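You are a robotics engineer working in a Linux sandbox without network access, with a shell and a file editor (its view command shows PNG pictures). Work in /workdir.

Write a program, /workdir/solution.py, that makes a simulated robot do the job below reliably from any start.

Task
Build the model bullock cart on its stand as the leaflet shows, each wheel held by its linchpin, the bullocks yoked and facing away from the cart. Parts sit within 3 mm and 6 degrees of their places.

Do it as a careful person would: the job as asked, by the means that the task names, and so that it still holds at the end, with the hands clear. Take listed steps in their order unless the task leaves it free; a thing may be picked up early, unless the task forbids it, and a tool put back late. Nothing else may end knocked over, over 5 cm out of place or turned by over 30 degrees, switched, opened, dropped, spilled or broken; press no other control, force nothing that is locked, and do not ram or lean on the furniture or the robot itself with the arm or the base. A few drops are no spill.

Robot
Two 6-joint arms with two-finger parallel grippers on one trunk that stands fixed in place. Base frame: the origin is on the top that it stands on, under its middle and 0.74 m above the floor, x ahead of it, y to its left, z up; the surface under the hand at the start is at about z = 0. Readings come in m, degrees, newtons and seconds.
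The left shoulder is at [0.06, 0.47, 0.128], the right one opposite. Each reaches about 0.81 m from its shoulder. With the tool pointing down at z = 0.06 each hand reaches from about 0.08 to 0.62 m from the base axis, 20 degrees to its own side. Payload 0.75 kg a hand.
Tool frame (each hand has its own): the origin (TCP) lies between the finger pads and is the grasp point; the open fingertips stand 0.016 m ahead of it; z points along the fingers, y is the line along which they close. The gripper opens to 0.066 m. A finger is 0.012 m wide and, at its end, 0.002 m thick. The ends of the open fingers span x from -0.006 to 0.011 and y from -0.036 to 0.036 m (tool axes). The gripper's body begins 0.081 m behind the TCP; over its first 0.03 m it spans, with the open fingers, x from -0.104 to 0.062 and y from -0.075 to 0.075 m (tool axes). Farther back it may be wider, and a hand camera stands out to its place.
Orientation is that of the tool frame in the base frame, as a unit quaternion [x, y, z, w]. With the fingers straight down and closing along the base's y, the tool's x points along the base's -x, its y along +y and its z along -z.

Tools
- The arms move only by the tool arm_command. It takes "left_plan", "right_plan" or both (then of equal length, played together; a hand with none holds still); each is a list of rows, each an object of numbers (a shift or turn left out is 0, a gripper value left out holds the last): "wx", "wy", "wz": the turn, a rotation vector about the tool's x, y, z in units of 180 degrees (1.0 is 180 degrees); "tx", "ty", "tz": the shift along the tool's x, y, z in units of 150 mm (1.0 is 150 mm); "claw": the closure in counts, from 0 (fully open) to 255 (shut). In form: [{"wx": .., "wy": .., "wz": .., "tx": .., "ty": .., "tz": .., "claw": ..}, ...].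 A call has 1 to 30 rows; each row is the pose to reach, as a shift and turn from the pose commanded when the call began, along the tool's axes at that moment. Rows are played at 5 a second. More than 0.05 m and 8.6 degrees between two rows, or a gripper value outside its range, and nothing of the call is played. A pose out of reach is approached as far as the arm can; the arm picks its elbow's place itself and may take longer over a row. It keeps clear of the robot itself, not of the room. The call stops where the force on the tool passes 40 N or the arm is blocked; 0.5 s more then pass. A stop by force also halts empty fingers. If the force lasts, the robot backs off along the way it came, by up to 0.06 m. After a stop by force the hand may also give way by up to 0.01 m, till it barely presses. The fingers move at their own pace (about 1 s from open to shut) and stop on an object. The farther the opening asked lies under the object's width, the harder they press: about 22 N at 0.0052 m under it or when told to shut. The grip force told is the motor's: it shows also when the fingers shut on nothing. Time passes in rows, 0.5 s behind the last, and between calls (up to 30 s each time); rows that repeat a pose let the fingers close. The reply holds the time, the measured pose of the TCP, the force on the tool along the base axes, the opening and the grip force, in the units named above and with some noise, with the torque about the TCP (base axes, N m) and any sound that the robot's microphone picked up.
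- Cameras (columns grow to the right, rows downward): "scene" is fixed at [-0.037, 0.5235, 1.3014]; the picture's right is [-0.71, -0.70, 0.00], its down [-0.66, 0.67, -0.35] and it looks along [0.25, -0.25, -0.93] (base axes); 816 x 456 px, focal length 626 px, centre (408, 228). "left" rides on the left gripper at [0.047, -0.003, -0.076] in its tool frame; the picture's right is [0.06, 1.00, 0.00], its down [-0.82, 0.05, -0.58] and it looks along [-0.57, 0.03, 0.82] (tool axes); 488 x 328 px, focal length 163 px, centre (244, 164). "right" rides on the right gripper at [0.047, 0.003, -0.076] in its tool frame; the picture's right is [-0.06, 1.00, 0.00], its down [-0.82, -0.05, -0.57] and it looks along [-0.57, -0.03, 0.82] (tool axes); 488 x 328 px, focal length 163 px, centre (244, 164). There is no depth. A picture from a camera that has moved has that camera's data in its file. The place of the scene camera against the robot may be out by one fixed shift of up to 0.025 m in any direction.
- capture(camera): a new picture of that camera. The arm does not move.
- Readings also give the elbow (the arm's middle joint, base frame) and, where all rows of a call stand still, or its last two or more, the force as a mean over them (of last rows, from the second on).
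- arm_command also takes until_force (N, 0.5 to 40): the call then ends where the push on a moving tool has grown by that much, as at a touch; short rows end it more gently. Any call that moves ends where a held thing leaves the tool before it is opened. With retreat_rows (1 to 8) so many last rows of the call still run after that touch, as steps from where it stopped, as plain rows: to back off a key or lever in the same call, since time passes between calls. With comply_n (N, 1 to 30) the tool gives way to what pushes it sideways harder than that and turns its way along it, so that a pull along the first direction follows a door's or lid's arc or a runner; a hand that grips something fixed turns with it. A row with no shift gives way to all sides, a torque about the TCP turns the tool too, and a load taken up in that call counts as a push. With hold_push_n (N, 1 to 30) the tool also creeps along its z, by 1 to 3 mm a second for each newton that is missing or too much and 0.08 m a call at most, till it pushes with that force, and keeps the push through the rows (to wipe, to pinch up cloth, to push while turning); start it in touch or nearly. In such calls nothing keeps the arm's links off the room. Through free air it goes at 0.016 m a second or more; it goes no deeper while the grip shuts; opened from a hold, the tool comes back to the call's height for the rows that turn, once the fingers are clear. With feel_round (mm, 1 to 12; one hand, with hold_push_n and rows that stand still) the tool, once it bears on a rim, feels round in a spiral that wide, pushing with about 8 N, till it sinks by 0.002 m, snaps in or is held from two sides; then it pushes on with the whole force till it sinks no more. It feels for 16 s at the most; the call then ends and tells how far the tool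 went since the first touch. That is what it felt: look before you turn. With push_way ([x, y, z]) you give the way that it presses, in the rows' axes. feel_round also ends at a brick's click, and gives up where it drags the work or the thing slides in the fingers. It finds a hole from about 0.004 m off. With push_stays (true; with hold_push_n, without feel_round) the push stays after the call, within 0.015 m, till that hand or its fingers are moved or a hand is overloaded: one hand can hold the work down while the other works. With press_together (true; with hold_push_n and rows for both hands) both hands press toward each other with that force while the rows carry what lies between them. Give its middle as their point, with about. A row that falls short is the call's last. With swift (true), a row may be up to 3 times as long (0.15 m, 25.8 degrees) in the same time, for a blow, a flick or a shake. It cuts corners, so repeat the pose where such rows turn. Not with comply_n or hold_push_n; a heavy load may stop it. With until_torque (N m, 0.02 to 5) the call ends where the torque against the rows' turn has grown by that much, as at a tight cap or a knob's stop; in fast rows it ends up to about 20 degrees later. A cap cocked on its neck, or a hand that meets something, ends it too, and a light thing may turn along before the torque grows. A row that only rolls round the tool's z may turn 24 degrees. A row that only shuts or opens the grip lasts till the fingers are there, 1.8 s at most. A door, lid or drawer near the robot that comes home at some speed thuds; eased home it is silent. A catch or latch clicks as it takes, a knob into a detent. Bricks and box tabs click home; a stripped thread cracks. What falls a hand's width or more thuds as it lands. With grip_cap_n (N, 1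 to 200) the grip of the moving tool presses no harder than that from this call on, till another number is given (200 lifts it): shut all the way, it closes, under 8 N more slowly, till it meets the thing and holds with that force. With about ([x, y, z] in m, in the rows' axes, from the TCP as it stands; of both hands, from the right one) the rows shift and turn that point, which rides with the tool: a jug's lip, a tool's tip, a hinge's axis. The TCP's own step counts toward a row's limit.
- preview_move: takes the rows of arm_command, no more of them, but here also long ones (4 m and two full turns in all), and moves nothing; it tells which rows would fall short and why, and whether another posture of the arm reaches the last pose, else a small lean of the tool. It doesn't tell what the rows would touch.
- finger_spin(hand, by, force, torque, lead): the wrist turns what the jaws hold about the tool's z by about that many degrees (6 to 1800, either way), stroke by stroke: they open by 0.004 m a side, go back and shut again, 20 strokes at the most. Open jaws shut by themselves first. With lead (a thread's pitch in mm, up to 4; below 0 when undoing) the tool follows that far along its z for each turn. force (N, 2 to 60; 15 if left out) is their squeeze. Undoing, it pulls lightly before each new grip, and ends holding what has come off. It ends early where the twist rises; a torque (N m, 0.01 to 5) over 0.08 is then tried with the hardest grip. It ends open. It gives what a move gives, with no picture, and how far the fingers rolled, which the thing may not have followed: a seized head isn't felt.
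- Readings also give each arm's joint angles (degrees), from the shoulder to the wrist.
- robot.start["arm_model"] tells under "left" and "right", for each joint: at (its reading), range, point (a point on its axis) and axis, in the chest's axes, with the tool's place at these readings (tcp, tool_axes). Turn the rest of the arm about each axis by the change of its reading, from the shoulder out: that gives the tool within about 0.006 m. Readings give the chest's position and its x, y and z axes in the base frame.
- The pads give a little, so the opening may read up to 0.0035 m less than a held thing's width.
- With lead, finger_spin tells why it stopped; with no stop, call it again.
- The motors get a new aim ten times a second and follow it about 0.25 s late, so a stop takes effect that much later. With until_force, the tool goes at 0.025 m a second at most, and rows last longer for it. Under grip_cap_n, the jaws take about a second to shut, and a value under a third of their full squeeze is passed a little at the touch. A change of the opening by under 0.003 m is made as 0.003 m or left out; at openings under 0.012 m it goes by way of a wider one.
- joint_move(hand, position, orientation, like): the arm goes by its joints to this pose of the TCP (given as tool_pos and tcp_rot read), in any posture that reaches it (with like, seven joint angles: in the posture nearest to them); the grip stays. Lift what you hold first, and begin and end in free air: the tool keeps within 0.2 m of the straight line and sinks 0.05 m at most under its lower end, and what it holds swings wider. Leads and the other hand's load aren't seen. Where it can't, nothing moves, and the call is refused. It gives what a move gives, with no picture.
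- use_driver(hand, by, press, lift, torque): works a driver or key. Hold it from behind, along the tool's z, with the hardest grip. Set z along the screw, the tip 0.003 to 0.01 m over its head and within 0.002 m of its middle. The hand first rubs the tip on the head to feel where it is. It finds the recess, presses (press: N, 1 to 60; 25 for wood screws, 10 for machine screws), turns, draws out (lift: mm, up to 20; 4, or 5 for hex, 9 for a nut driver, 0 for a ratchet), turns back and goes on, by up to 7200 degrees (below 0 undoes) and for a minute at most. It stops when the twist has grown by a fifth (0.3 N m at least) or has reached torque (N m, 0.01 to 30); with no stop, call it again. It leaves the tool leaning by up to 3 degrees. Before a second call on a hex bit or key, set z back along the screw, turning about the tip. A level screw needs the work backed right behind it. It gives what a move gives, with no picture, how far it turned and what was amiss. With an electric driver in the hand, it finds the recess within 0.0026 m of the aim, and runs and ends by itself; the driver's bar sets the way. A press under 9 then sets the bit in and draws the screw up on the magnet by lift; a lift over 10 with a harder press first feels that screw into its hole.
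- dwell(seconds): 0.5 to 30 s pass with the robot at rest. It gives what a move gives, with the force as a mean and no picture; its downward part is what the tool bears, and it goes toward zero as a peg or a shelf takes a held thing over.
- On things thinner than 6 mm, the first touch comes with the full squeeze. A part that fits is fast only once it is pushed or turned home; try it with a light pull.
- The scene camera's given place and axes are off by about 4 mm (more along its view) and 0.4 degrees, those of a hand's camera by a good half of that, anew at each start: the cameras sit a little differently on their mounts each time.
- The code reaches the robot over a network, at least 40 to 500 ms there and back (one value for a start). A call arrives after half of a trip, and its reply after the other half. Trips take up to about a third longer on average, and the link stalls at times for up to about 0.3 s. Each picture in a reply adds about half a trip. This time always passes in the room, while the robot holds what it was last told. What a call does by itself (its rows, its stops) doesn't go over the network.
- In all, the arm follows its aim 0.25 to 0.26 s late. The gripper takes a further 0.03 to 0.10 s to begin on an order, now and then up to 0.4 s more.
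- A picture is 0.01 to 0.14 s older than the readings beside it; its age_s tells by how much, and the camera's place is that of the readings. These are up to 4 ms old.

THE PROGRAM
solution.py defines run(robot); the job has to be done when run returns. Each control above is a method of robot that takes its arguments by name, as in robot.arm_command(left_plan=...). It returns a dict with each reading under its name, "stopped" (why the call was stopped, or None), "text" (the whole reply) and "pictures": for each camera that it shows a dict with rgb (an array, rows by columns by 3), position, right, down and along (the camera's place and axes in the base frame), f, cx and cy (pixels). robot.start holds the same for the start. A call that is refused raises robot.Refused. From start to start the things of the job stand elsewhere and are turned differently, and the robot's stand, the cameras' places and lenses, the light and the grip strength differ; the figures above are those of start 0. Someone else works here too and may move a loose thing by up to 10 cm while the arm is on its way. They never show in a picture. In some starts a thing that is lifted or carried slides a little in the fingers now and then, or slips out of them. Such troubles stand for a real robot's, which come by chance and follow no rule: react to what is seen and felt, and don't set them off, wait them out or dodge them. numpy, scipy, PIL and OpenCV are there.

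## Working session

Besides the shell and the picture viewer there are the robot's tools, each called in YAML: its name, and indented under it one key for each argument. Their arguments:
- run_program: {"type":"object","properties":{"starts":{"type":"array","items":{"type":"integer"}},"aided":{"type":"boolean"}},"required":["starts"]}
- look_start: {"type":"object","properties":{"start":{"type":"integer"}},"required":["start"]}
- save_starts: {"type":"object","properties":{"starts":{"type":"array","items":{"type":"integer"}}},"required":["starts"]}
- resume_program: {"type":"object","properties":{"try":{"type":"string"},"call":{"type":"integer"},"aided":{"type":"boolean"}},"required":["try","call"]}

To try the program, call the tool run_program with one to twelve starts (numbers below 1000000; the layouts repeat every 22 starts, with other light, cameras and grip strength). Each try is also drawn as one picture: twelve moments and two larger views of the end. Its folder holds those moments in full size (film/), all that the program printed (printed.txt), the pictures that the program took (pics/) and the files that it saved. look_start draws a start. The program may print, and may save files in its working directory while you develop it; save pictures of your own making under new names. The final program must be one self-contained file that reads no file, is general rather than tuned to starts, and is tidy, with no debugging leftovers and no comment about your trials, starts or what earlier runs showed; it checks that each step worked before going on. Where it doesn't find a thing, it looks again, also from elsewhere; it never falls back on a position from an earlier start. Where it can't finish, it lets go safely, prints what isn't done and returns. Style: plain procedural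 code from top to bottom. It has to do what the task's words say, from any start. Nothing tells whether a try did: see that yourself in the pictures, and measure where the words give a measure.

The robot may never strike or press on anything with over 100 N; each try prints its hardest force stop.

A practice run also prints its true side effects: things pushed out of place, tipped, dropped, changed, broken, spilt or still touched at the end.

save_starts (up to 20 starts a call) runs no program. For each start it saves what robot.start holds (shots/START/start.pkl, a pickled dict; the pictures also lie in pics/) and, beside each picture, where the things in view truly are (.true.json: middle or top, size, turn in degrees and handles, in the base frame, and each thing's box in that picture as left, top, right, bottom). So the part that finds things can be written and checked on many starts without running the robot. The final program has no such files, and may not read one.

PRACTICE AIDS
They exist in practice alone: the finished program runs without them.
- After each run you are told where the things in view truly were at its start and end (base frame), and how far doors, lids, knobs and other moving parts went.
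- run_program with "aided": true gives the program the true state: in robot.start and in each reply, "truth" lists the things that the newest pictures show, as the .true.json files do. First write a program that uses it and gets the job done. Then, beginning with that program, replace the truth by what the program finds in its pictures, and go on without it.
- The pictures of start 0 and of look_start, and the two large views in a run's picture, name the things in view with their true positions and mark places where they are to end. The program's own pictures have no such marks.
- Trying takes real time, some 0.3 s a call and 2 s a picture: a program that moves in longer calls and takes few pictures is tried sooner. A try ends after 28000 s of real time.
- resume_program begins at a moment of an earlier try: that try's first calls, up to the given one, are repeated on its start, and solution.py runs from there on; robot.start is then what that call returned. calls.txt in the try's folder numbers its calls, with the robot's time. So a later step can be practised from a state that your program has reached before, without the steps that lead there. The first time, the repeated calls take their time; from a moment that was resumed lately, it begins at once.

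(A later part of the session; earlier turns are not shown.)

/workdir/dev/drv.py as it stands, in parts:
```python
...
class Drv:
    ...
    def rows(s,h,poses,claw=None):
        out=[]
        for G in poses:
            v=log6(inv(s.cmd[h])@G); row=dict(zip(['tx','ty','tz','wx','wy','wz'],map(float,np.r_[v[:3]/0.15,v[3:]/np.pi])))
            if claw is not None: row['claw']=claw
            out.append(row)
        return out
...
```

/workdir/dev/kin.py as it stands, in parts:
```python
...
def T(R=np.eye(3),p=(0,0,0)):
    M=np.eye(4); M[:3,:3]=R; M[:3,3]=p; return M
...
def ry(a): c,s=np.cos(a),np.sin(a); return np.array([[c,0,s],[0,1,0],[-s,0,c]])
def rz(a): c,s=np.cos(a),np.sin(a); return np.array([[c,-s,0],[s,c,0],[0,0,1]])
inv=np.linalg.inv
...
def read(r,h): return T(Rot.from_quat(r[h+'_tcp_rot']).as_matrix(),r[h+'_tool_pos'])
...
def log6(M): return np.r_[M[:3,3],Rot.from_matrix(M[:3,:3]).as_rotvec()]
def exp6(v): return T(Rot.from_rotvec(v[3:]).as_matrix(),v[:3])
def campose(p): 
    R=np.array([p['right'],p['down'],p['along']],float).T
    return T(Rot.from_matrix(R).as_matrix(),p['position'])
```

View /workdir/w/a.png

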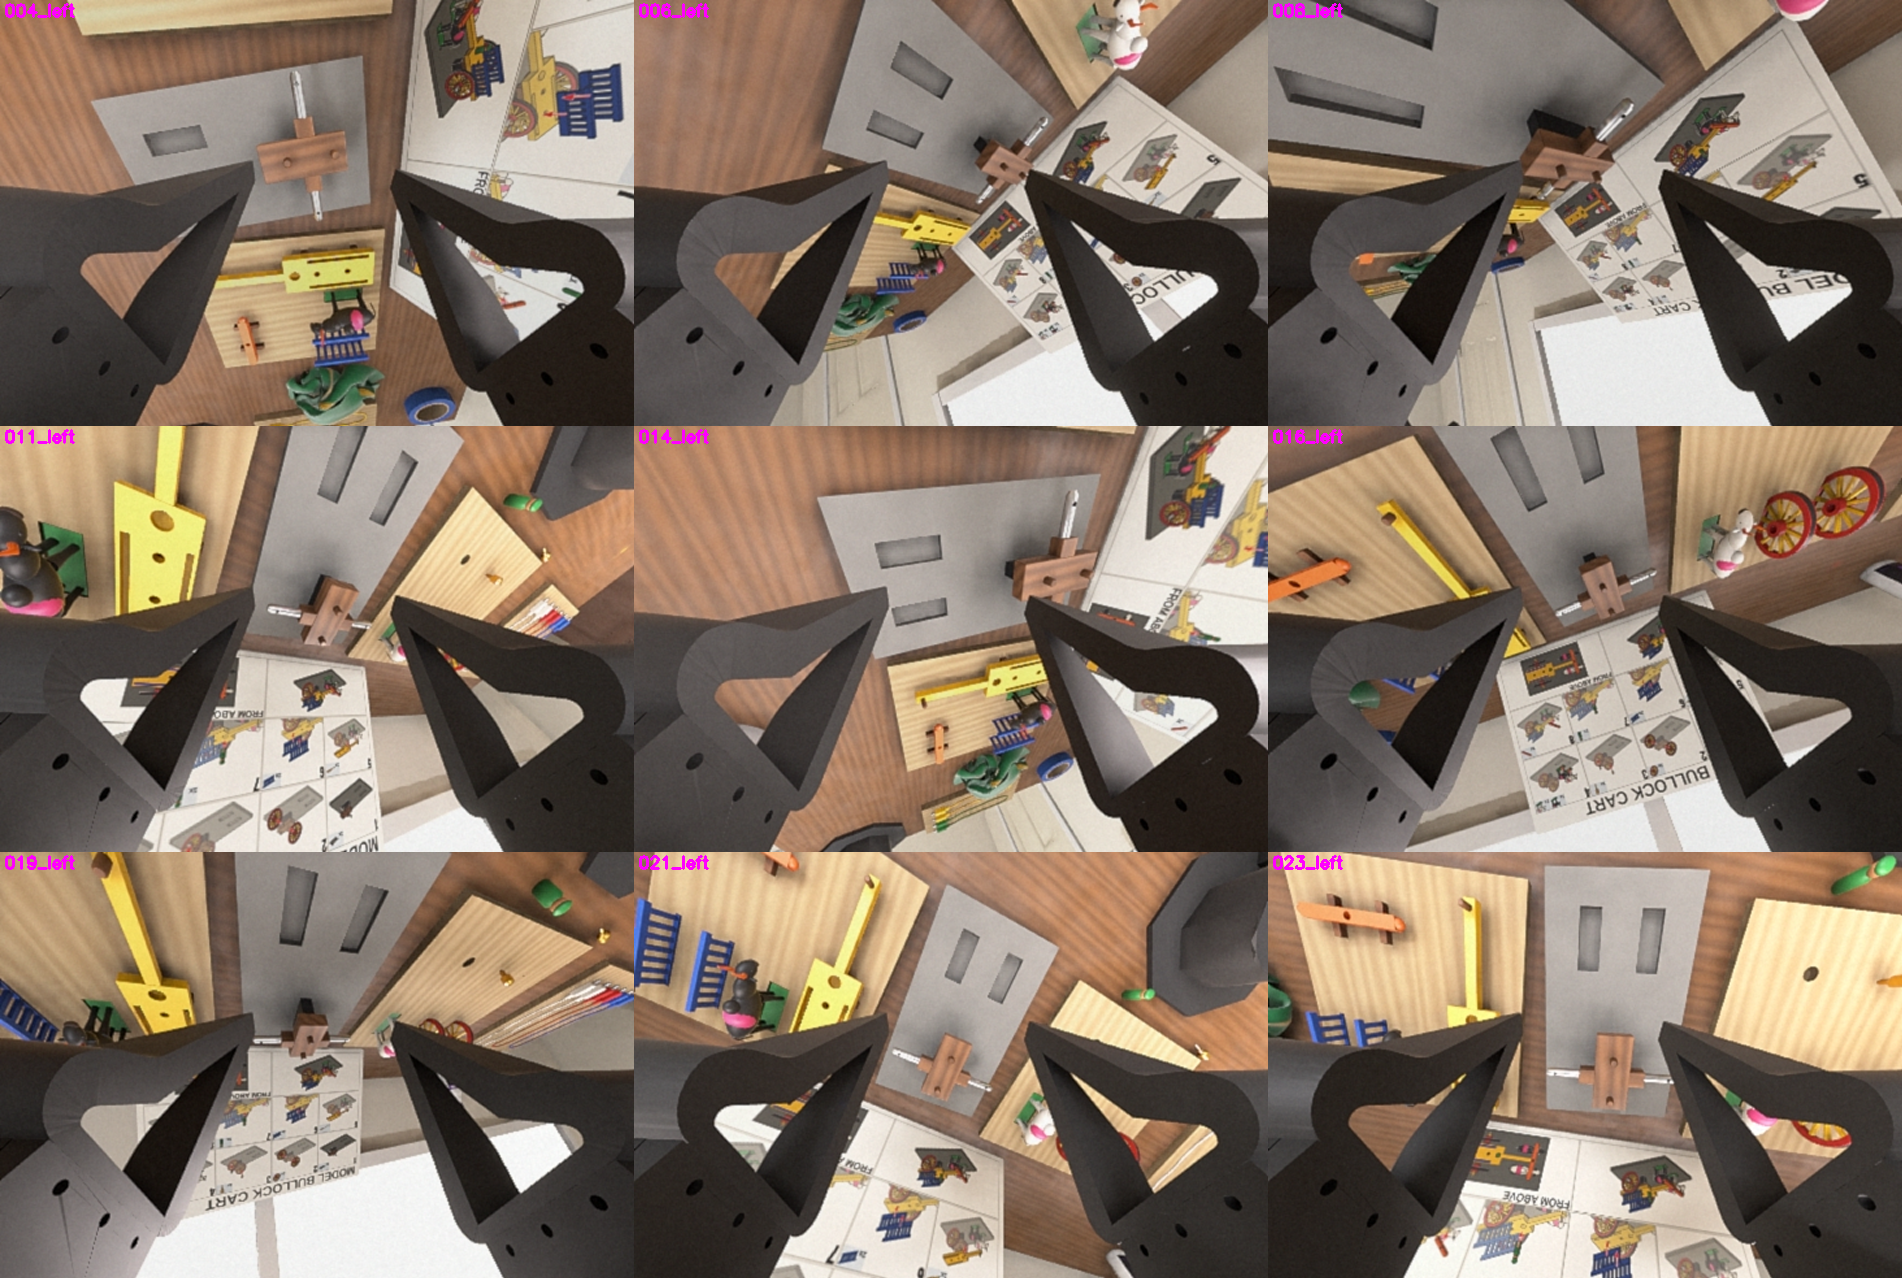

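```bash
cd /workdir/dev; cat > vis.py <<'E'
from kin import *
import cv2
def ring(r,z,n=20,c=(0,0),phase=0.):
    a=(np.arange(n)+phase)*2*np.pi/n
    return np.c_[c[0]+r*np.cos(a),c[1]+r*np.sin(a),np.full(n,float(z))]
def rect(x0,x1,y0,y1,z): return np.array([[x0,y0,z],[x1,y0,z],[x1,y1,z],[x0,y1,z]],float)
def box(x0,x1,y0,y1,z0,z1): return np.array([rect(x0,x1,y0,y1,z0),rect(x0,x1,y0,y1,z1)])
def lathe(prof,n=20,c=(0,0),phase=0.): return np.array([ring(r,z,n,c,phase) for r,z in prof])
def along_y(rings,at=(0,0,0)): return rings[...,[0,2,1]]+at
def along_x(rings,at=(0,0,0)): return rings[...,[2,0,1]]+at
def blob(c,r,pitch=0.,n=14,m=7):
    a=(np.arange(m)+.35)/(m-.3)*np.pi
    s=along_x(lathe(zip(np.sin(a),-np.cos(a)),n))*r
    return s@ry(np.radians(pitch)).T+c
def hull(rings):
    V=np.asarray(rings,float)/1000; m,n,_=V.shape; c=V.mean((0,1)); W=np.roll(V,-1,1)
    N=np.cross(W[1:]-V[:-1],V[1:]-W[:-1]).reshape(-1,3); P=((V[1:]+V[:-1]+W[1:]+W[:-1])/4).reshape(-1,3)
    N=np.vstack([N,np.cross(V[0],W[0]).sum(0),np.cross(V[-1],W[-1]).sum(0)]); P=np.vstack([P,V[0].mean(0),V[-1].mean(0)])
    N/=np.linalg.norm(N,axis=1)[:,None]; N*=np.sign(((P-c)*N).sum(1))[:,None]
    f=np.arange((m-1)*n).reshape(m-1,n); k=(m-1)*n
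    g=np.vstack([np.full(n,k),f,np.full(n,k+1)])
    A=np.vstack([V.reshape(-1,3),V[:-1].reshape(-1,3)]); B=np.vstack([W.reshape(-1,3),V[1:].reshape(-1,3)])
    N1=N[np.r_[g[:-1].ravel(),f.ravel()]]; N2=N[np.r_[g[1:].ravel(),np.roll(f,1,1).ravel()]]
    return dict(N=N,D=(N*P).sum(1),A=A,B=B,N1=N1,N2=N2,c=c,r=np.linalg.norm(V-c,axis=2).max())
def model(parts,lines=()):
    """parts: (rings, paint, cutters...)"""
    solids=[]; E={k:[] for k in('A','B','N1','N2','paint','kind','part')}
    def add(A,B,N1,N2,paint,kind,part):
        for k,v in zip(E,(A,B,N1,N2,[paint]*len(A),np.broadcast_to(kind,len(A)),[part]*len(A))): E[k].append(np.asarray(v))
    for i,(rings,paint,*cuts) in enumerate(parts):
        s=hull(rings); s['cuts']=[hull(c) for c in cuts]; solids.append(s); s['paint']=paint
        if paint is None: continue
        add(s['A'],s['B'],s['N1'],s['N2'],paint,((s['N1']*s['N2']).sum(1)<.6)*1,i)
        for c in s['cuts']:
            k=(c['N1']*c['N2']).sum(1)<.6
            add(c['A'][k],c['B'][k],c['N1'][k],c['N2'][k],paint,2,i)
    for pts,paint in lines:
        p=np.asarray(pts,float)/1000; z=np.zeros((len(p)-1,3)); add(p[:-1],p[1:],z,z,paint,2,-1)
    E={k:np.concatenate(v) for k,v in E.items()}
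    return dict(E,solids=solids,centres=np.array([s['c'] for s in solids]),radii=np.array([s['r'] for s in solids]))
def move(M,P): return P@M[:3,:3].T+M[:3,3]
def proj(pic,P): return P[...,:2]/P[...,2:]*pic['f']+[pic['cx']-.5,pic['cy']-.5]
def span(s,o,d,grow):
    den=d@s['N'].T; den[np.abs(den)<1e-12]=1e-12; t=(s['D']+grow-s['N']@o)/den
    return np.where(den<0,t,-9).max(1),np.where(den>0,t,9).min(1)
def hidden(mod,M,P,grow=-1.5e-4):
    """which camera-frame points P lie behind the model at pose M (in the camera frame)"""
    o=-M[:3,:3].T@M[:3,3]; d=P@M[:3,:3]; L=np.linalg.norm(d,axis=1); out=np.zeros(len(P),bool)
    c=mod['centres']-o; t=np.clip((d/L[:,None])@c.T,0,L[:,None])
    near=(c*c).sum(1)-2*t*((d/L[:,None])@c.T)+t*t<(mod['radii']+max(grow,0)*3)**2
    for j in np.flatnonzero(near.any(0)):
        i=np.flatnonzero(near[:,j]&~out); s=mod['solids'][j]
        if not len(i): continue
        a,b=span(s,o,d[i],grow); b=np.minimum(b,1-2e-4/L[i]); hit=(a<b)&(b>0)
        for cut in s['cuts']:
            ca,cb=span(cut,o,d[i],max(-grow,0)); hit&=~((ca<=a)&(cb>=b))
        out[i[hit]]=True
    return out
def samples(mod,M,pic,others=(),step=3.):
    o=-M[:3,:3].T@M[:3,3]; f1=((o-mod['A'])*mod['N1']).sum(1)>0; f2=((o-mod['A'])*mod['N2']).sum(1)>0
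    e=np.flatnonzero((f1!=f2)|((mod['kind']==1)&f1)|(mod['kind']==2))
    A=move(M,mod['A'][e]); B=move(M,mod['B'][e]); zn=0.015
    k=np.maximum(A[:,2],B[:,2])>zn; e,A,B=e[k],A[k],B[k]; dz=B[:,2]-A[:,2]+1e-12
    ta=np.where(A[:,2]<zn,(zn-A[:,2])/dz,0); tb=np.where(B[:,2]<zn,(zn-A[:,2])/dz,1)
    A2=A+(B-A)*ta[:,None]; B2=A+(B-A)*tb[:,None]; v=proj(pic,B2)-proj(pic,A2); L=np.linalg.norm(v,axis=1)+1e-9
    cum=np.r_[0,np.cumsum(L)]; s=np.arange(step/2,cum[-1],step); i=np.searchsorted(cum,s)-1; u=(s-cum[i])/L[i]
    u=u*A2[i,2]/(u*A2[i,2]+(1-u)*B2[i,2]); fr=ta[i]+u*(tb[i]-ta[i]); P=A[i]+(B-A)[i]*fr[:,None]; uv=proj(pic,P)
    h,w=pic['rgb'].shape[:2]; k=np.flatnonzero((uv[:,0]>2)&(uv[:,1]>2)&(uv[:,0]<w-3)&(uv[:,1]<h-3))
    k=k[~hidden(mod,M,P[k])]
    for m2,M2,grow in others: k=k[~hidden(m2,M2,P[k],grow)]
    i,fr,P,uv=i[k],fr[k],P[k],uv[k]; ei=e[i]; n=v[i][:,::-1]*[1,-1]/L[i,None]
    out=(mod['N1'][ei]+mod['N2'][ei])@M[:3,:3].T; side=((proj(pic,P+1e-4*out)-uv)*n).sum(1); n*=np.where(side<0,-1,1)[:,None]
    return dict(edge=ei,frac=fr,P=P,uv=uv,n=n,rim=(f1!=f2)[ei]&(mod['kind'][ei]!=2),paint=mod['paint'][ei],part=mod['part'][ei])
def slopes(S,M,pic):
    """pixels along each normal per unit twist of the model in its own frame"""
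    P,n=S['P'],S['n']; g=np.c_[n,-(n*P[:,:2]).sum(1)/P[:,2]]*pic['f']/P[:,2:]
    g=g@M[:3,:3]; X=(P-M[:3,3])@M[:3,:3]
    return np.c_[g,np.cross(X,g)]
def profile(img,S,d,wide=1.):
    t=S['n'][:,::-1]*[1,-1]; out=0
    for a in(-wide,0,wide):
        xy=((S['uv']+a*t)[:,None]+d[None,:,None]*S['n'][:,None]).astype(np.float32)
        out=out+cv2.remap(img,xy,None,cv2.INTER_LINEAR,borderMode=cv2.BORDER_REPLICATE)/3
    return out
def adj(M):
    R,p=M[:3,:3],M[:3,3]; A=np.zeros((6,6)); A[:3,:3]=A[3:,3:]=R; A[:3,3:]=np.cross(p,R.T).T; return A
def cov(mm,deg): return np.diag(np.r_[np.broadcast_to(mm,3)/1000,np.radians(np.broadcast_to(deg,3))]**2)
def draw(pic,SS,s=2,crop=None):
    im=cv2.resize(pic['rgb'][...,::-1],None,fx=s,fy=s,interpolation=cv2.INTER_CUBIC)
    for S in SS:
        for i,p in enumerate(S['uv']):
            ok=S['ok'][i] if 'ok' in S else True
            cv2.circle(im,tuple(int(round(x)) for x in((p+.5)*s-.5)*16),int(16*(0.6+s/8)),(0,255,0) if ok else (255,0,255),-1,cv2.LINE_AA,4)
    if crop: im=im[int(crop[1]*s):int(crop[3]*s),int(crop[0]*s):int(crop[2]*s)]
    return im
def tile(ims,cols,out):
    H=max(i.shape[0] for i in ims); W=max(i.shape[1] for i in ims)
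    ims=[cv2.copyMakeBorder(i,0,H-i.shape[0],0,W-i.shape[1],0) for i in ims]
    while len(ims)%cols: ims.append(ims[0]*0)
    cv2.imwrite(out,np.vstack([np.hstack(ims[i:i+cols]) for i in range(0,len(ims),cols)]))
RNG=np.random.default_rng(0)
def grad(pic,S,R,ds):
    if 'img' not in pic: pic['img']=pic['rgb'].astype(np.float32)
    d=np.arange(-R-1.5,R+1.51,ds); p=profile(pic['img'],S,d); k=int(round(.5/ds)) if ds<=.5 else 1
    g=np.linalg.norm(p[:,2*k:]-p[:,:-2*k],axis=2)/(2*k*ds)
    return d[k:-k],g
def coarse(mod,M,pic,C,others,R=20):
    S=samples(mod,M,pic,others,5.); J=slopes(S,M,pic)
    d,g=grad(pic,S,R,1.); g=np.minimum(g/12,1); g=g*(g>=cv2.dilate(g,np.ones((1,3)))*.9)
    Lc=np.linalg.cholesky(C); JL=J@Lc; X=RNG.normal(size=(1500,6)); X[0]=0; idx=np.arange(len(J))[None]
    for w,sp in((5,.35),(3.5,.2),(2.5,.12),(1.7,.07),(1.2,.04),(1,0)):
        k=np.exp(-.5*((d[:,None]-d[None])/w)**2).astype(np.float32)
        Lk=(g[:,:,None]*k[None]).max(1); Lk[:,0]=Lk[:,-1]=.1
        sc=Lk[idx,np.clip(np.rint(X@JL.T-d[0]).astype(int),0,len(d)-1)].sum(1)/len(J)*60-.5*(X*X).sum(1)
        best=X[np.argsort(-sc)[:25]]
        X=np.vstack([best,np.repeat(best,40,0)+RNG.normal(size=(1000,6))*sp*RNG.uniform(.2,1,(1000,1))])
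    return M@exp6(Lc@best[0])
def match(pic,S,R):
    d,g=grad(pic,S,R,.25); pk=(g[:,1:-1]>=g[:,:-2])&(g[:,1:-1]>g[:,2:])
    sc=pk*np.minimum(g[:,1:-1],25)**.7*np.exp(-.5*(d[1:-1]/R*1.5)**2); j=sc.argmax(1)+1; i=np.arange(len(j))
    a,b,c=g[i,j-1],g[i,j],g[i,j+1]
    return d[j]+.125*(a-c)/np.minimum(a-2*b+c,-1e-6),np.where(sc.max(1)>0,np.clip((b-2.5)/8,0,1),0)
def fine(mod,M,pic,C,others,M0=None,Rs=(4,2.5,1.5,1.5)):
    M0=M if M0 is None else M0; Ci=inv(C)
    for R in Rs:
        S=samples(mod,M,pic,others); J=slopes(S,M,pic); r,w0=match(pic,S,R); x=np.zeros(6); e=log6(inv(M0)@M)
        for it in range(5):
            w=w0/(1+((r-J@x)/(R/4))**2)**2*2; H=J.T@(J*w[:,None])+Ci
            x=np.linalg.solve(H,J.T@(w*r)-Ci@e)
        M=M@exp6(x)
    S['res']=r-J@x; S['w']=w; S['ok']=(w0>.2)&(np.abs(S['res'])<.7); S['target']=S['uv']+S['n']*r[:,None]; S['H']=H; S['w0']=w0
    return M,S
E
cat > models.py <<'E'
from vis import *
STAND=dict(pz=14.,p0=38.,p1=100.,pyi=22.,pyo=43.,pd=4.,bx0=-100.,bx1=-24.,bw=15.,bz0=48.,bz1=68.,ax=-70.,az=54.,cw=7.,cl=38.,cz0=47.,cz1=61.,ar=4.,al=72.,ae=2.,hy=62.,hd=2.3,g0=-88.,g1=-44.,gr=3.,kx0=-92.,kx1=-45.,kw=6.)
def stand(p):
    p=type('P',(),p); parts=[(box(-135,135,-80,80,0,p.pz),'grey',box(p.p0,p.p1,p.pyi,p.pyo,p.pd,p.pz),box(p.p0,p.p1,-p.pyo,-p.pyi,p.pd,p.pz)),
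      (box(p.bx0,p.bx1,-p.bw,p.bw,p.bz0,p.bz1),'brown'),(box(p.ax-p.cw,p.ax+p.cw,-p.cl,p.cl,p.cz0,p.cz1),'brown'),
      (box(p.kx0,p.kx1,-p.kw,p.kw,p.pz,p.bz0),'black'),
      (along_y(lathe([(p.ar-p.ae,-p.al),(p.ar,-p.al+p.ae*1.3),(p.ar,p.al-p.ae*1.3),(p.ar-p.ae,p.al)]),(p.ax,0,p.az)),'steel')]
    parts+=[(lathe([(p.gr,p.bz1),(p.gr,79)],c=(g,0)),'brown') for g in(p.g0,p.g1)]
    lines=[]
    for s in(1,-1):
        lines.append(([(p.ax+a*p.hd,s*p.hy+b*p.hd,p.az+np.sqrt(p.ar**2-(a*p.hd)**2)) for a,b in((1,0),(0,1),(-1,0),(0,-1),(1,0))],'steel'))
    return model(parts,lines)
def finger_mask(pic):
    g=cv2.GaussianBlur(pic['rgb'],(5,5),0)
E
cat > t1.py <<'E'
from models import *
import pickle,time
np.set_printoptions(precision=2,suppress=True,linewidth=200)
L=[e for e in pickle.load(open('../runs/005_start0/log.pkl','rb')) if e['kind']=='pic']
# crude finger mask: pixels that never get bright
st=np.array([e['pic']['rgb'].max(2) for e in L[:45]]); sd=np.percentile(st,80,axis=0)
mask=cv2.dilate((sd<110).astype(np.uint8),np.ones((9,9)))
cv2.imwrite('../w/mask.png',mask*255)
import vis
_s=vis.samples
def sm(mod,M,pic,others=(),step=3.):
    S=_s(mod,M,pic,others,step); k=mask[np.rint(S['uv'][:,1]).astype(int),np.rint(S['uv'][:,0]).astype(int)]==0
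    return {a:b[k] for a,b in S.items()}
vis.samples=sm
mod=stand(STAND); W=T(rz(np.radians(184)),[.328,.199,0]); ims=[]; out=[]
for e in L[:40]:
    pic=e['pic']; M0=inv(campose(pic))@W; A=adj(inv(M0)@T(np.eye(3),[0,0,-.1])); C=A@cov(5,2.5)@A.T
    t=time.time(); M=vis.coarse(mod,M0,pic,C,[]); M=vis.coarse(mod,M,pic,C/4,[]); M,S=vis.fine(mod,M,pic,C,[],M0)
    print(log6(M0@inv(M))*[1e3,1e3,1e3,57,57,57],len(S['ok']),S['ok'].mean().round(2),round(time.time()-t,2))
    ims.append(draw(pic,[S],1.3)); out.append(M)
tile(ims[:9],3,'../w/a.png'); pickle.dump(out,open('../w/M0.pkl','wb'))
E
python3 t1.py
```

```text
[7.98 1.66 0.81 2.18 0.01 2.68] 420 0.66 0.05
[-1.87  5.85  3.63 -2.74  0.8   4.49] 416 0.74 0.04
[ 1.79  2.4   7.77 -1.5  -3.3   4.78] 554 0.58 0.06
[-1.97  5.69  0.16 -3.35 -1.28  0.01] 471 0.74 0.05
[6.03 4.68 2.55 0.6  0.6  5.03] 458 0.6 0.05
[ 3.08 10.43  5.66 -2.46 -0.84  3.  ] 379 0.7 0.04
[-2.83  7.54  0.08 -3.6  -2.92 -0.62] 370 0.73 0.04
[-2.74  6.54  7.3  -2.5  -0.04  2.03] 408 0.75 0.04
[-1.27  6.34  6.06 -1.69  0.92  2.7 ] 460 0.68 0.05
[-3.84  4.75 -5.57 -3.02 -3.62 -1.41] 444 0.72 0.04
[10.63  0.75  6.46  3.27 -2.25  2.65] 461 0.7 0.05
[-1.64  3.11  5.66  2.13  1.92  1.67] 523 0.66 0.06
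[ 1.13 -0.3   4.94  3.96 -0.45  2.53] 599 0.63 0.06
[-0.41 -9.67  7.    3.94 -1.89  2.32] 506 0.53 0.05
[-0.4   2.    6.32 -3.08 -0.44  3.78] 493 0.68 0.05
[ 3.34 -1.21  5.98  2.06  0.71  3.44] 495 0.55 0.05
[ 4.33  1.26  5.1  -0.45  0.32  3.96] 467 0.69 0.05
[2.74 1.96 5.89 2.24 0.47 4.48] 536 0.61 0.05
[ 1.35  5.11  3.45  1.46 -1.27  5.03] 499 0.67 0.05
[ 1.68  8.39  0.53 -1.15 -0.45 -0.02] 340 0.57 0.04
[-2.32  1.42  6.59 -1.84 -1.11  4.54] 376 0.65 0.04
[ 6.6   4.39  5.44 -0.18 -1.58  5.12] 563 0.62 0.06
[5.76 8.39 3.77 2.19 1.09 3.45] 440 0.67 0.04
[ 1.    0.06  0.37 -2.23  1.24  1.01] 328 0.73 0.04
[ 6.27  6.51 -0.48  0.    1.01  3.14] 412 0.69 0.05
[3.93 4.9  3.23 2.14 1.41 2.03] 505 0.63 0.05
[-0.19  2.89  6.43 -3.73 -1.28  2.9 ] 440 0.7 0.05
[-5.06  4.12  2.99 -4.06 -2.07  2.73] 441 0.67 0.05
[-1.6   5.35  4.29  0.42  1.65  3.68] 514 0.58 0.05
[1.95 6.1  7.94 0.72 1.32 5.29] 520 0.63 0.06
[-5.62 -0.2   3.87 -2.66 -2.97  3.66] 439 0.69 0.05
[-2.88 -0.7   5.18 -2.79 -2.53  4.08] 446 0.72 0.05
[0.95 7.2  4.42 0.62 0.33 5.14] 554 0.66 0.06
[-0.9  -0.46  3.28  4.28 -1.7   1.83] 355 0.71 0.04
[-2.18  0.42  5.   -3.53 -1.63  2.28] 510 0.57 0.05
[-4.35 -2.57  0.41  4.86 -1.69  0.  ] 435 0.59 0.04
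[-1.96  0.96  0.59  3.04 -0.48  5.04] 374 0.75 0.04
[ 0.28  7.   -1.97 -3.46 -3.33  0.07] 443 0.7 0.05
[-0.61  7.34  4.47  0.31  0.67  4.93] 495 0.66 0.05
[-3.58  0.11  5.92 -3.2  -1.86  3.77] 408 0.75 0.04
```

View /workdir/w/a.png

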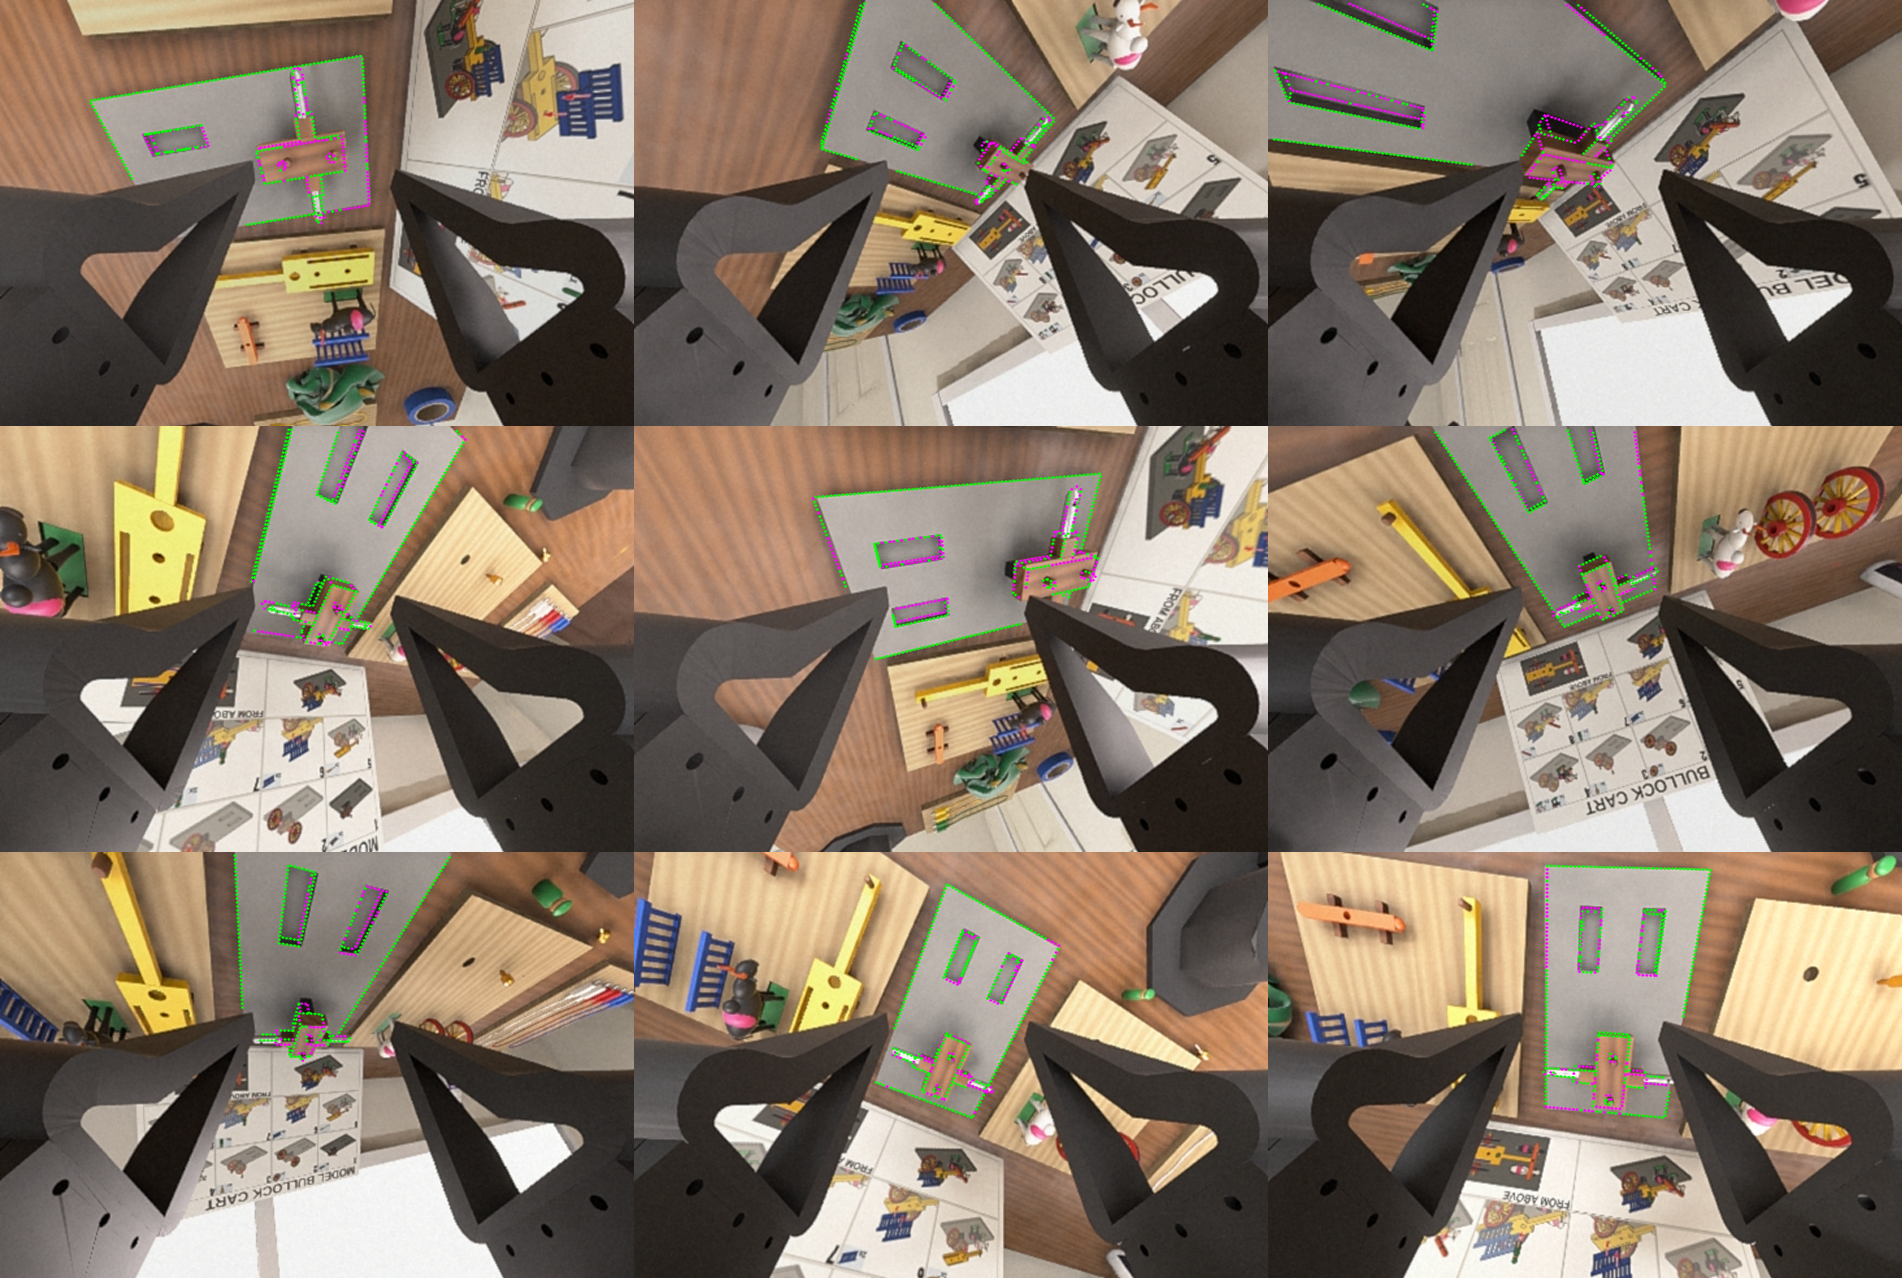

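```bash
cd /workdir/dev; cat > ba.py <<'E'
from models import *
import vis
def ba(fn,par,views,free=None,Rs=(5,4,4,3,3,2.5,2,2,1.5,1.5,1.5),posecov=None,sig=2.,focal=False):
    """views: list of dict(pic,M,others); updates M in place"""
    par=dict(par); keys=list(free or par)
    for R in Rs:
        mod=fn(par); dm=[fn({**par,k:par[k]+.01}) for k in keys]
        n=len(keys); Hs=np.eye(n)/sig**2; bs=np.zeros(n); keep=[]
        for v in views:
            pic,M=v['pic'],v['M']; S=vis.samples(mod,M,pic,v.get('others',()),2.); 
            if len(S['uv'])<5: continue
            J=slopes(S,M,pic); r,w0=match(pic,S,R)
            e,f=S['edge'],S['frac'][:,None]; X=lambda m:m['A'][e]*(1-f)+m['B'][e]*f; X0=X(mod)
            K=np.array([((X(m)-X0)*J[:,:3]).sum(1)/.01 for m in dm]).T
            w=w0/(1+(r/(R/3))**2)**2*2
            Hp=J.T@(J*w[:,None])+inv(posecov if posecov is not None else cov(5,3)); B=J.T@(K*w[:,None]); bp=J.T@(w*r); Hi=inv(Hp)
            Hs+=K.T@(K*w[:,None])-B.T@Hi@B; bs+=K.T@(w*r)-B.T@Hi@bp; keep.append((v,Hi,B,bp))
            S['ok']=(w0>.2)&(abs(r)<.7); S['res']=r; v['S']=S
        x=np.linalg.solve(Hs,bs)
        for k,dx in zip(keys,x): par[k]+=dx
        for v,Hi,B,bp in keep: v['M']=v['M']@exp6(Hi@(bp-B@x))
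    ok=np.concatenate([v['S']['ok'] for v,*_ in keep]); res=np.concatenate([v['S']['res'] for v,*_ in keep])
    print('ok',ok.mean().round(3),'rms',res[ok].std().round(3))
    print(', '.join(f'{k}={par[k]:.2f}'+(f'(±{s:.2f})' if s>.15 else '') for k,s in zip(keys,np.sqrt(np.diag(inv(Hs))))))
    return par
E
cat > t2.py <<'E'
exec(open('t1.py').read().split('mod=stand')[0])
from ba import ba
Ms=pickle.load(open('../w/M0.pkl','rb'))
V=[dict(pic=e['pic'],M=M) for e,M in zip(L,Ms)]
p=dict(STAND); p.update(kx1=-35,kx0=-85,bx0=-98)
p=ba(stand,p,V,Rs=(6,6,5,5,4,4,3,3,3,2.5,2.5,2,2,2,1.5,1.5,1.5,1.5))
pickle.dump((p,[v['M'] for v in V]),open('../w/M1.pkl','wb'))
o=np.argsort([np.linalg.norm(move(v['M'],np.array([-.07,0,.05]))) for v in V])[:6]
ims=[]
for i in o:
    v=V[i]; u=proj(v['pic'],move(v['M'],np.array([-.07,0,.05]))).astype(int); u=np.maximum(u,[80,60])
    ims.append(draw(v['pic'],[v['S']],4,(u[0]-80,u[1]-60,u[0]+80,u[1]+60)))
tile(ims,3,'../w/a.png')
E
python3 t2.py
```

```text
ok 0.9 rms 0.237
pz=13.62, p0=41.41, p1=102.45, pyi=20.38, pyo=43.54, pd=5.86, bx0=-99.79, bx1=-20.26, bw=17.76, bz0=48.10, bz1=65.74, ax=-65.26, az=57.71, cw=7.87, cl=33.61, cz0=47.81, cz1=64.42, ar=3.13, al=68.93(±0.18), ae=1.93(±0.18), hy=63.19, hd=2.64, g0=-87.88, g1=-44.97, gr=3.68, kx0=-89.65(±0.17), kx1=-30.66, kw=7.39
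```

View /workdir/w/a.png

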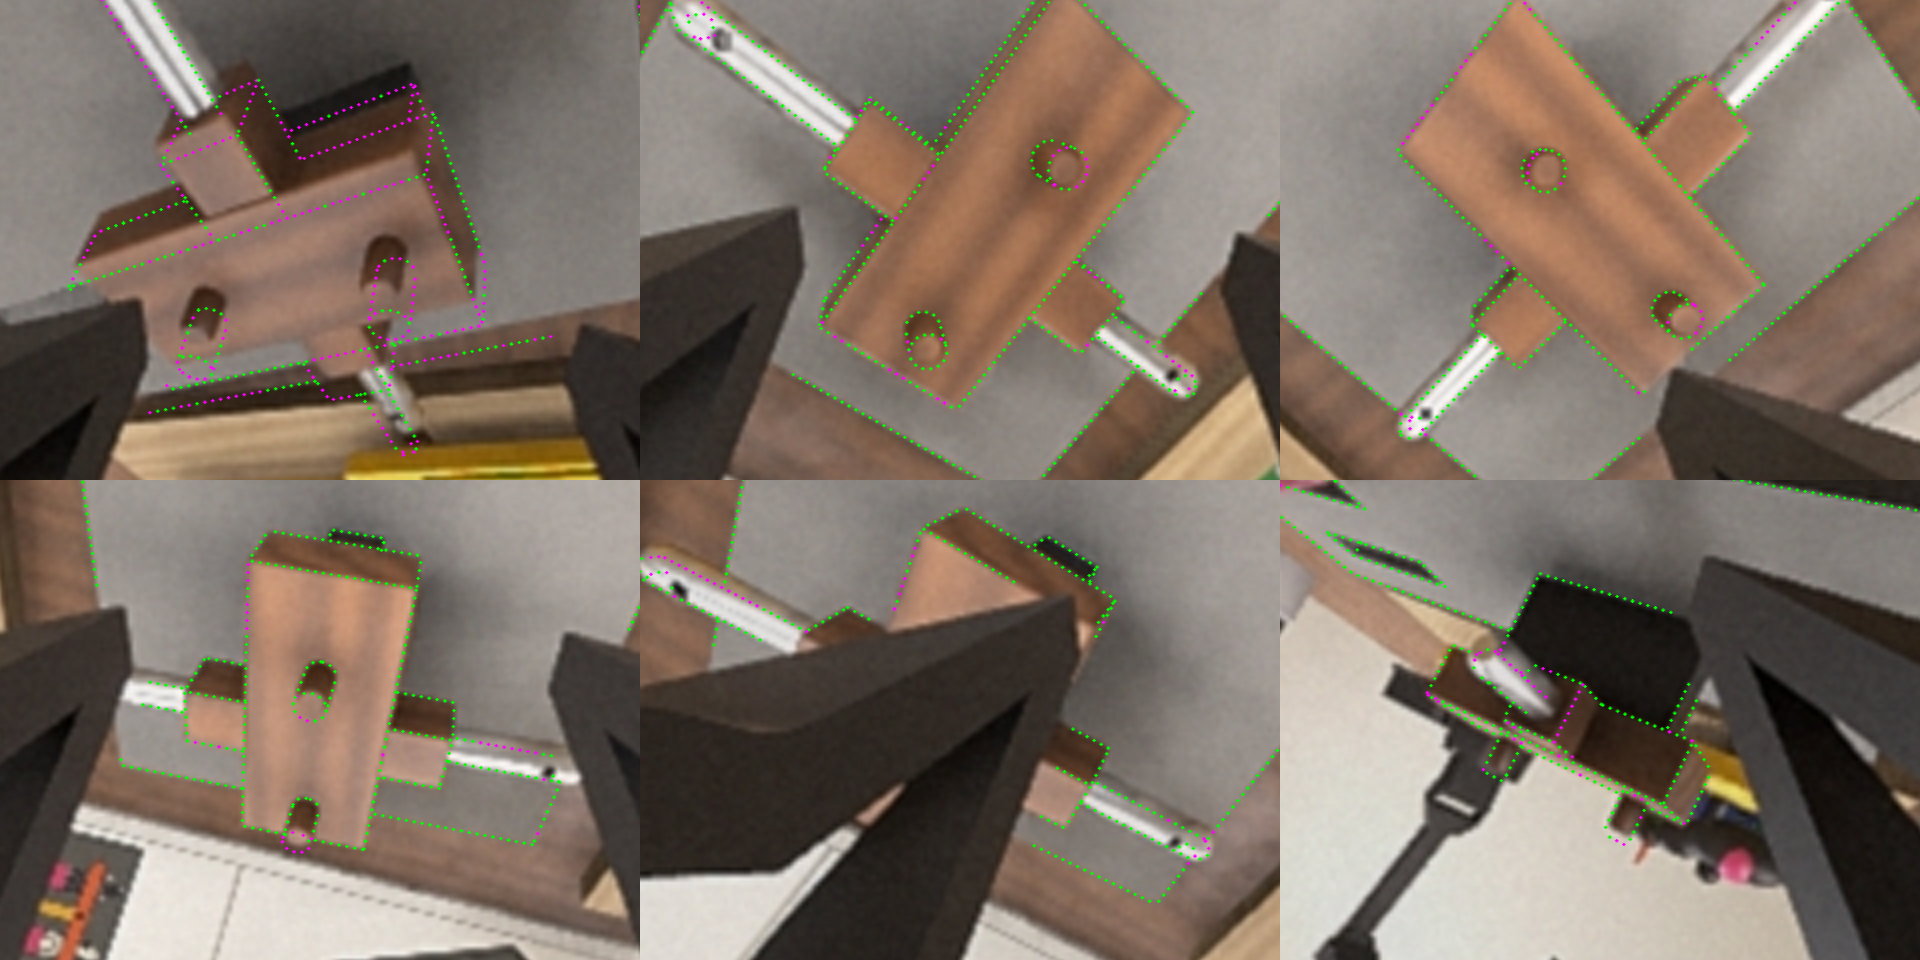

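```bash
cd /workdir/dev; cat > t3.py <<'E'
exec(open('t1.py').read().split('mod=stand')[0])
from scipy.optimize import least_squares
np.set_printoptions(precision=2,suppress=True,linewidth=220)
p=dict(STAND); p.update(pz=14,p0=41.5,p1=102.5,pyi=20.5,pyo=43.5,pd=6,bx0=-100,bx1=-20,bw=18,bz0=48,bz1=66,ax=-65,az=56,cw=8,cl=34,cz0=48,cz1=64,ar=4,al=70,hy=59,g0=-88,g1=-45,gr=3.8,kx0=-90,kx1=-30,kw=7.5)
mod=stand(p)
for st,W in((0,T(rz(np.radians(184)),[.328,.199,0])),(12,T(rz(np.radians(186)),[.324,.093,0]))):
  LL=pickle.load(open(f'../runs/005_start{st}/log.pkl','rb')); qprev=None; rows=[]
  for e in LL[:96]:
    if e['kind']=='move':
        if e['hand']=='left':
            q=ik('left',read(e['r'],'left')); dq=q-qprev if qprev is not None and q is not None else np.zeros(6); qprev=q
        continue
    pic=e['pic']; M0=inv(campose(pic))@W; A=adj(inv(M0)@T(np.eye(3),[0,0,-.1])); C=A@cov(5,3)@A.T
    M=vis.coarse(mod,M0,pic,C,[],26); M=vis.coarse(mod,M,pic,C/4,[]); M,S=vis.fine(mod,M,pic,C,[],M0)
    if S['ok'].mean()>.75 and q is not None: rows.append((q,dq,read(e['r'],'left'),campose(pic),M))
  X0=np.mean([log6(inv(r[2])@r[3]) for r in rows],0)
  def res(x):
    X=exp6(X0)@exp6(x[:6]); Wx=W@exp6(np.r_[x[6:8],0,0,0,x[8]]); out=[]
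    for q,dq,Tr,Cr,M in rows:
        Tt=Wx@inv(M)@inv(X); Tr=Cr@inv(exp6(X0)); e=np.r_[Tt[:3,3]-Tr[:3,3],Rot.from_matrix(Tt[:3,:3]@Tr[:3,:3].T).as_rotvec()]
        out.append(np.linalg.solve(jac('left',q),e))
    return np.degrees(out)
  print(st,len(rows)); R=res(np.zeros(9))
  for (q,dq,*_),r in list(zip(rows,R))[:28]: print(np.degrees(q).round(0),''.join('+' if d>.02 else '-' if d<-.02 else '0' for d in dq),r)
  pickle.dump((rows,W,X0),open(f'../w/kin{st}.pkl','wb'))
E
python3 t3.py
```

```text
0 44
[-42.  14. -10.   7.  88.  53.] 000000 [-1.94  0.18 -0.17  4.1  -0.17  0.33]
[-74. -14.  27.  23.  75. -26.] --++-- [-2.06  1.3  -1.17  4.25 -0.    0.22]
[-45. -20.  49.  29.  28. -17.] +-++-+ [-3.23  0.88 -0.41  7.01  0.18 -3.04]
[-55.  28. -28.   6. 107. -79.] -+--+- [-1.71  1.63 -2.43  4.32  0.63  0.65]
[-61. -12.  29.  14.  68.  24.] --++-+ [-2.62  0.69 -0.44  4.59 -0.2  -0.51]
[-62.  -0.   6.  14.  85. -45.] 0+-0+- [-1.93  1.12 -1.31  4.26 -0.01  0.38]
[-77.   8.   7.  25.  90. -96.] -+0++- [-1.24  1.51 -2.16  4.08  0.4   1.22]
[-39.  14. -17. -19. 103. -68.] ++--++ [-1.82  1.06 -1.42  4.38 -0.13  0.57]
[-37.  14.  -8. -19.  94. -42.] +0+0-+ [-2.02  0.9  -1.32  4.35 -0.14  0.38]
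[ -77.   18.   -9.   25.   98. -118.] -+0++- [-1.05  1.38 -2.4   4.1   0.59  1.44]
[-40.   8.   2.   4.  70.  67.] +-+--+ [-1.83  0.16 -0.04  4.16 -0.21  0.49]
[-30.  40. -49.  -7. 119.  39.] ++--+- [-1.98  0.46 -0.68  3.98  0.06  0.13]
[-20.  18. -11. -23.  89.  67.] +-+--+ [-1.97  0.05 -0.03  4.24 -0.23  0.49]
[-22.  23.  -6. -30.  83.  95.] -++--+ [-1.78  0.08 -0.05  4.28 -0.12  0.72]
[-45.   3.  12.  -7.  78. -47.] --++-- [-2.07  1.15 -1.41  4.35 -0.03  0.26]
[-23.  17. -15. -17.  95.  34.] ++--++ [-2.16  0.44 -0.6   4.24 -0.05  0.23]
[-41.  22. -13.  -6.  88.   5.] -+++-- [-2.18  0.5  -0.76  4.33 -0.18  0.1 ]
[-27.  -2.  12. -14.  76.  30.] +-+--+ [-2.55  0.43 -0.57  4.53 -0.18 -0.16]
[-44. -12.  35. -11.  48.  22.] --++-- [-2.8   0.56 -0.53  4.98 -0.45 -0.75]
[-48.  46. -65.   8. 124. -53.] -+-++- [-1.65  4.82 -9.83  3.93  4.65  0.95]
[-39.   1.  20.  -8.  59. -46.] +-+--+ [-2.31  0.96 -1.23  4.68 -0.1  -0.03]
[-46.  -7.  26.   9.  56.   9.] --++-+ [-2.73  0.63 -0.46  4.95 -0.19 -0.75]
[-33.  -0.   5.  -8.  92.  21.] ++--++ [-2.36  0.41 -0.47  4.2  -0.28 -0.03]
[-40.  43. -63.  -5. 125. -20.] -+-++- [-1.92  2.65 -4.67  3.9   1.9   0.  ]
[-49.   9.  -0.  -0.  94.   8.] --++-+ [-2.32  0.69 -0.86  4.23 -0.07 -0.  ]
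[-31.  34. -37.  -7. 110.  38.] ++--++ [-1.98  0.34 -0.5   4.03 -0.07  0.25]
[-52.  -6.  19.   3.  79. -59.] --++-- [-2.09  1.43 -1.61  4.43  0.11  0.23]
[-76. -13.  31.  24.  72. -73.] --++-- [-1.78  1.72 -1.84  4.21  0.25  0.65]
12 31
[-51.  31. -36.   6.  99.  45.] 000000 [ 1.67 -0.59  0.65 -5.5  -1.   -0.55]
[-77.   5.   4.  21.  78. -25.] --++-- [ 1.98 -0.63  0.41 -5.32 -0.7  -0.11]
[-57.  -2.  31.  34.  34. -29.] +-++-- [ 2.44 -0.72  0.34 -6.48 -1.14  1.08]
[-67.   5.   9.  13.  71.  21.] -+--++ [ 1.7  -0.53  0.47 -5.33 -0.89 -0.49]
[-67.  21. -23.  13.  94. -46.] 0+-0+- [ 1.95 -1.38  1.85 -5.18 -1.54 -0.39]
[-77.  26. -23.  23.  98. -82.] -+0++- [ 1.53 -1.91  2.66 -4.78 -1.68 -1.  ]
[-51.  47. -71. -18. 124. -76.] ++--++ [ 1.65 -5.91 11.21 -3.57 -5.71  1.74]
[-50.  38. -43. -16. 107. -47.] 0-++-+ [ 1.8  -1.49  2.41 -4.77 -1.63  0.  ]
[-52.  30. -28.   9.  80.  67.] --++-+ [ 1.2  -0.42  0.22 -5.07 -0.5  -0.88]
[-49.  54. -75.   6. 115.  58.] ++--+- [  1.51   5.5  -11.54  -5.27   5.34  -0.22]
[-38.  37. -28. -22.  81. 112.] -+--0+ [ 1.55 -0.47  0.29 -5.58 -0.17 -0.48]
[-54.   9.  17.   4.  53. -26.] --++-- [ 2.44 -0.62  0.71 -5.8  -1.07  0.5 ]
[-55.  25. -13.   5.  69.  21.] -0++-- [ 1.74 -0.41  0.23 -5.4  -0.68 -0.4 ]
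[-37.   8.   9. -14.  58.  57.] +-+--+ [ 1.98 -0.13 -0.25 -5.82 -0.13  0.04]
[-45.   3.  37. -30.  25.  76.] --+--+ [ 2.07 -0.33 -0.13 -5.85  0.29  0.31]
[-47.  10.  19.  -9.  37. -16.] -+-++- [ 2.58 -0.59  0.8  -6.81 -1.    1.62]
[-51.   2.  32.  14.  22.  32.] --++-+ [ 1.94 -0.41 -0.19 -7.1  -0.08  1.43]
[-45.   5.   8.   0.  69.  43.] ++--++ [ 1.93 -0.11 -0.14 -5.61 -0.45 -0.1 ]
[-64.  13.   4.  15.  72.  15.] -+-++- [ 1.76 -0.82  0.91 -5.28 -1.43 -0.55]
[-50.  50. -66.   6. 109.  49.] ++--++ [ 1.58 -0.61  0.77 -5.55 -0.91 -0.9 ]
[-63.   2.  25.  20.  52. -53.] --++-- [ 2.59 -0.94  0.94 -5.73 -1.35  0.6 ]
[-76.  -3.  42.  49.  42. -76.] --++-- [ 2.33 -1.27  0.92 -5.27 -1.12  0.1 ]
[-26.  52. -57. -33. 103. -36.] ++--++ [ 1.99 -0.18  0.38 -5.14 -0.47 -0.15]
[-33.  13.   7. -26.  69.   5.] --++-+ [ 2.44  0.03  0.01 -5.64 -0.21  0.4 ]
[-54.   2.  35.  14.  25. -72.] --++-- [ 2.74 -0.97  1.53 -6.66 -2.    1.46]
[-50.   5.  30.  -2.  31. -54.] ++--++ [ 2.56 -0.89  1.54 -6.38 -1.83  1.16]
[-43.   5.  22.  -7.  48.  13.] +0--++ [ 2.43 -0.2   0.05 -6.11 -0.49  0.75]
[-25.  49. -54. -23.  96.  95.] ++--++ [ 1.2  -0.73 -0.15 -4.66 -0.35 -1.04]
```

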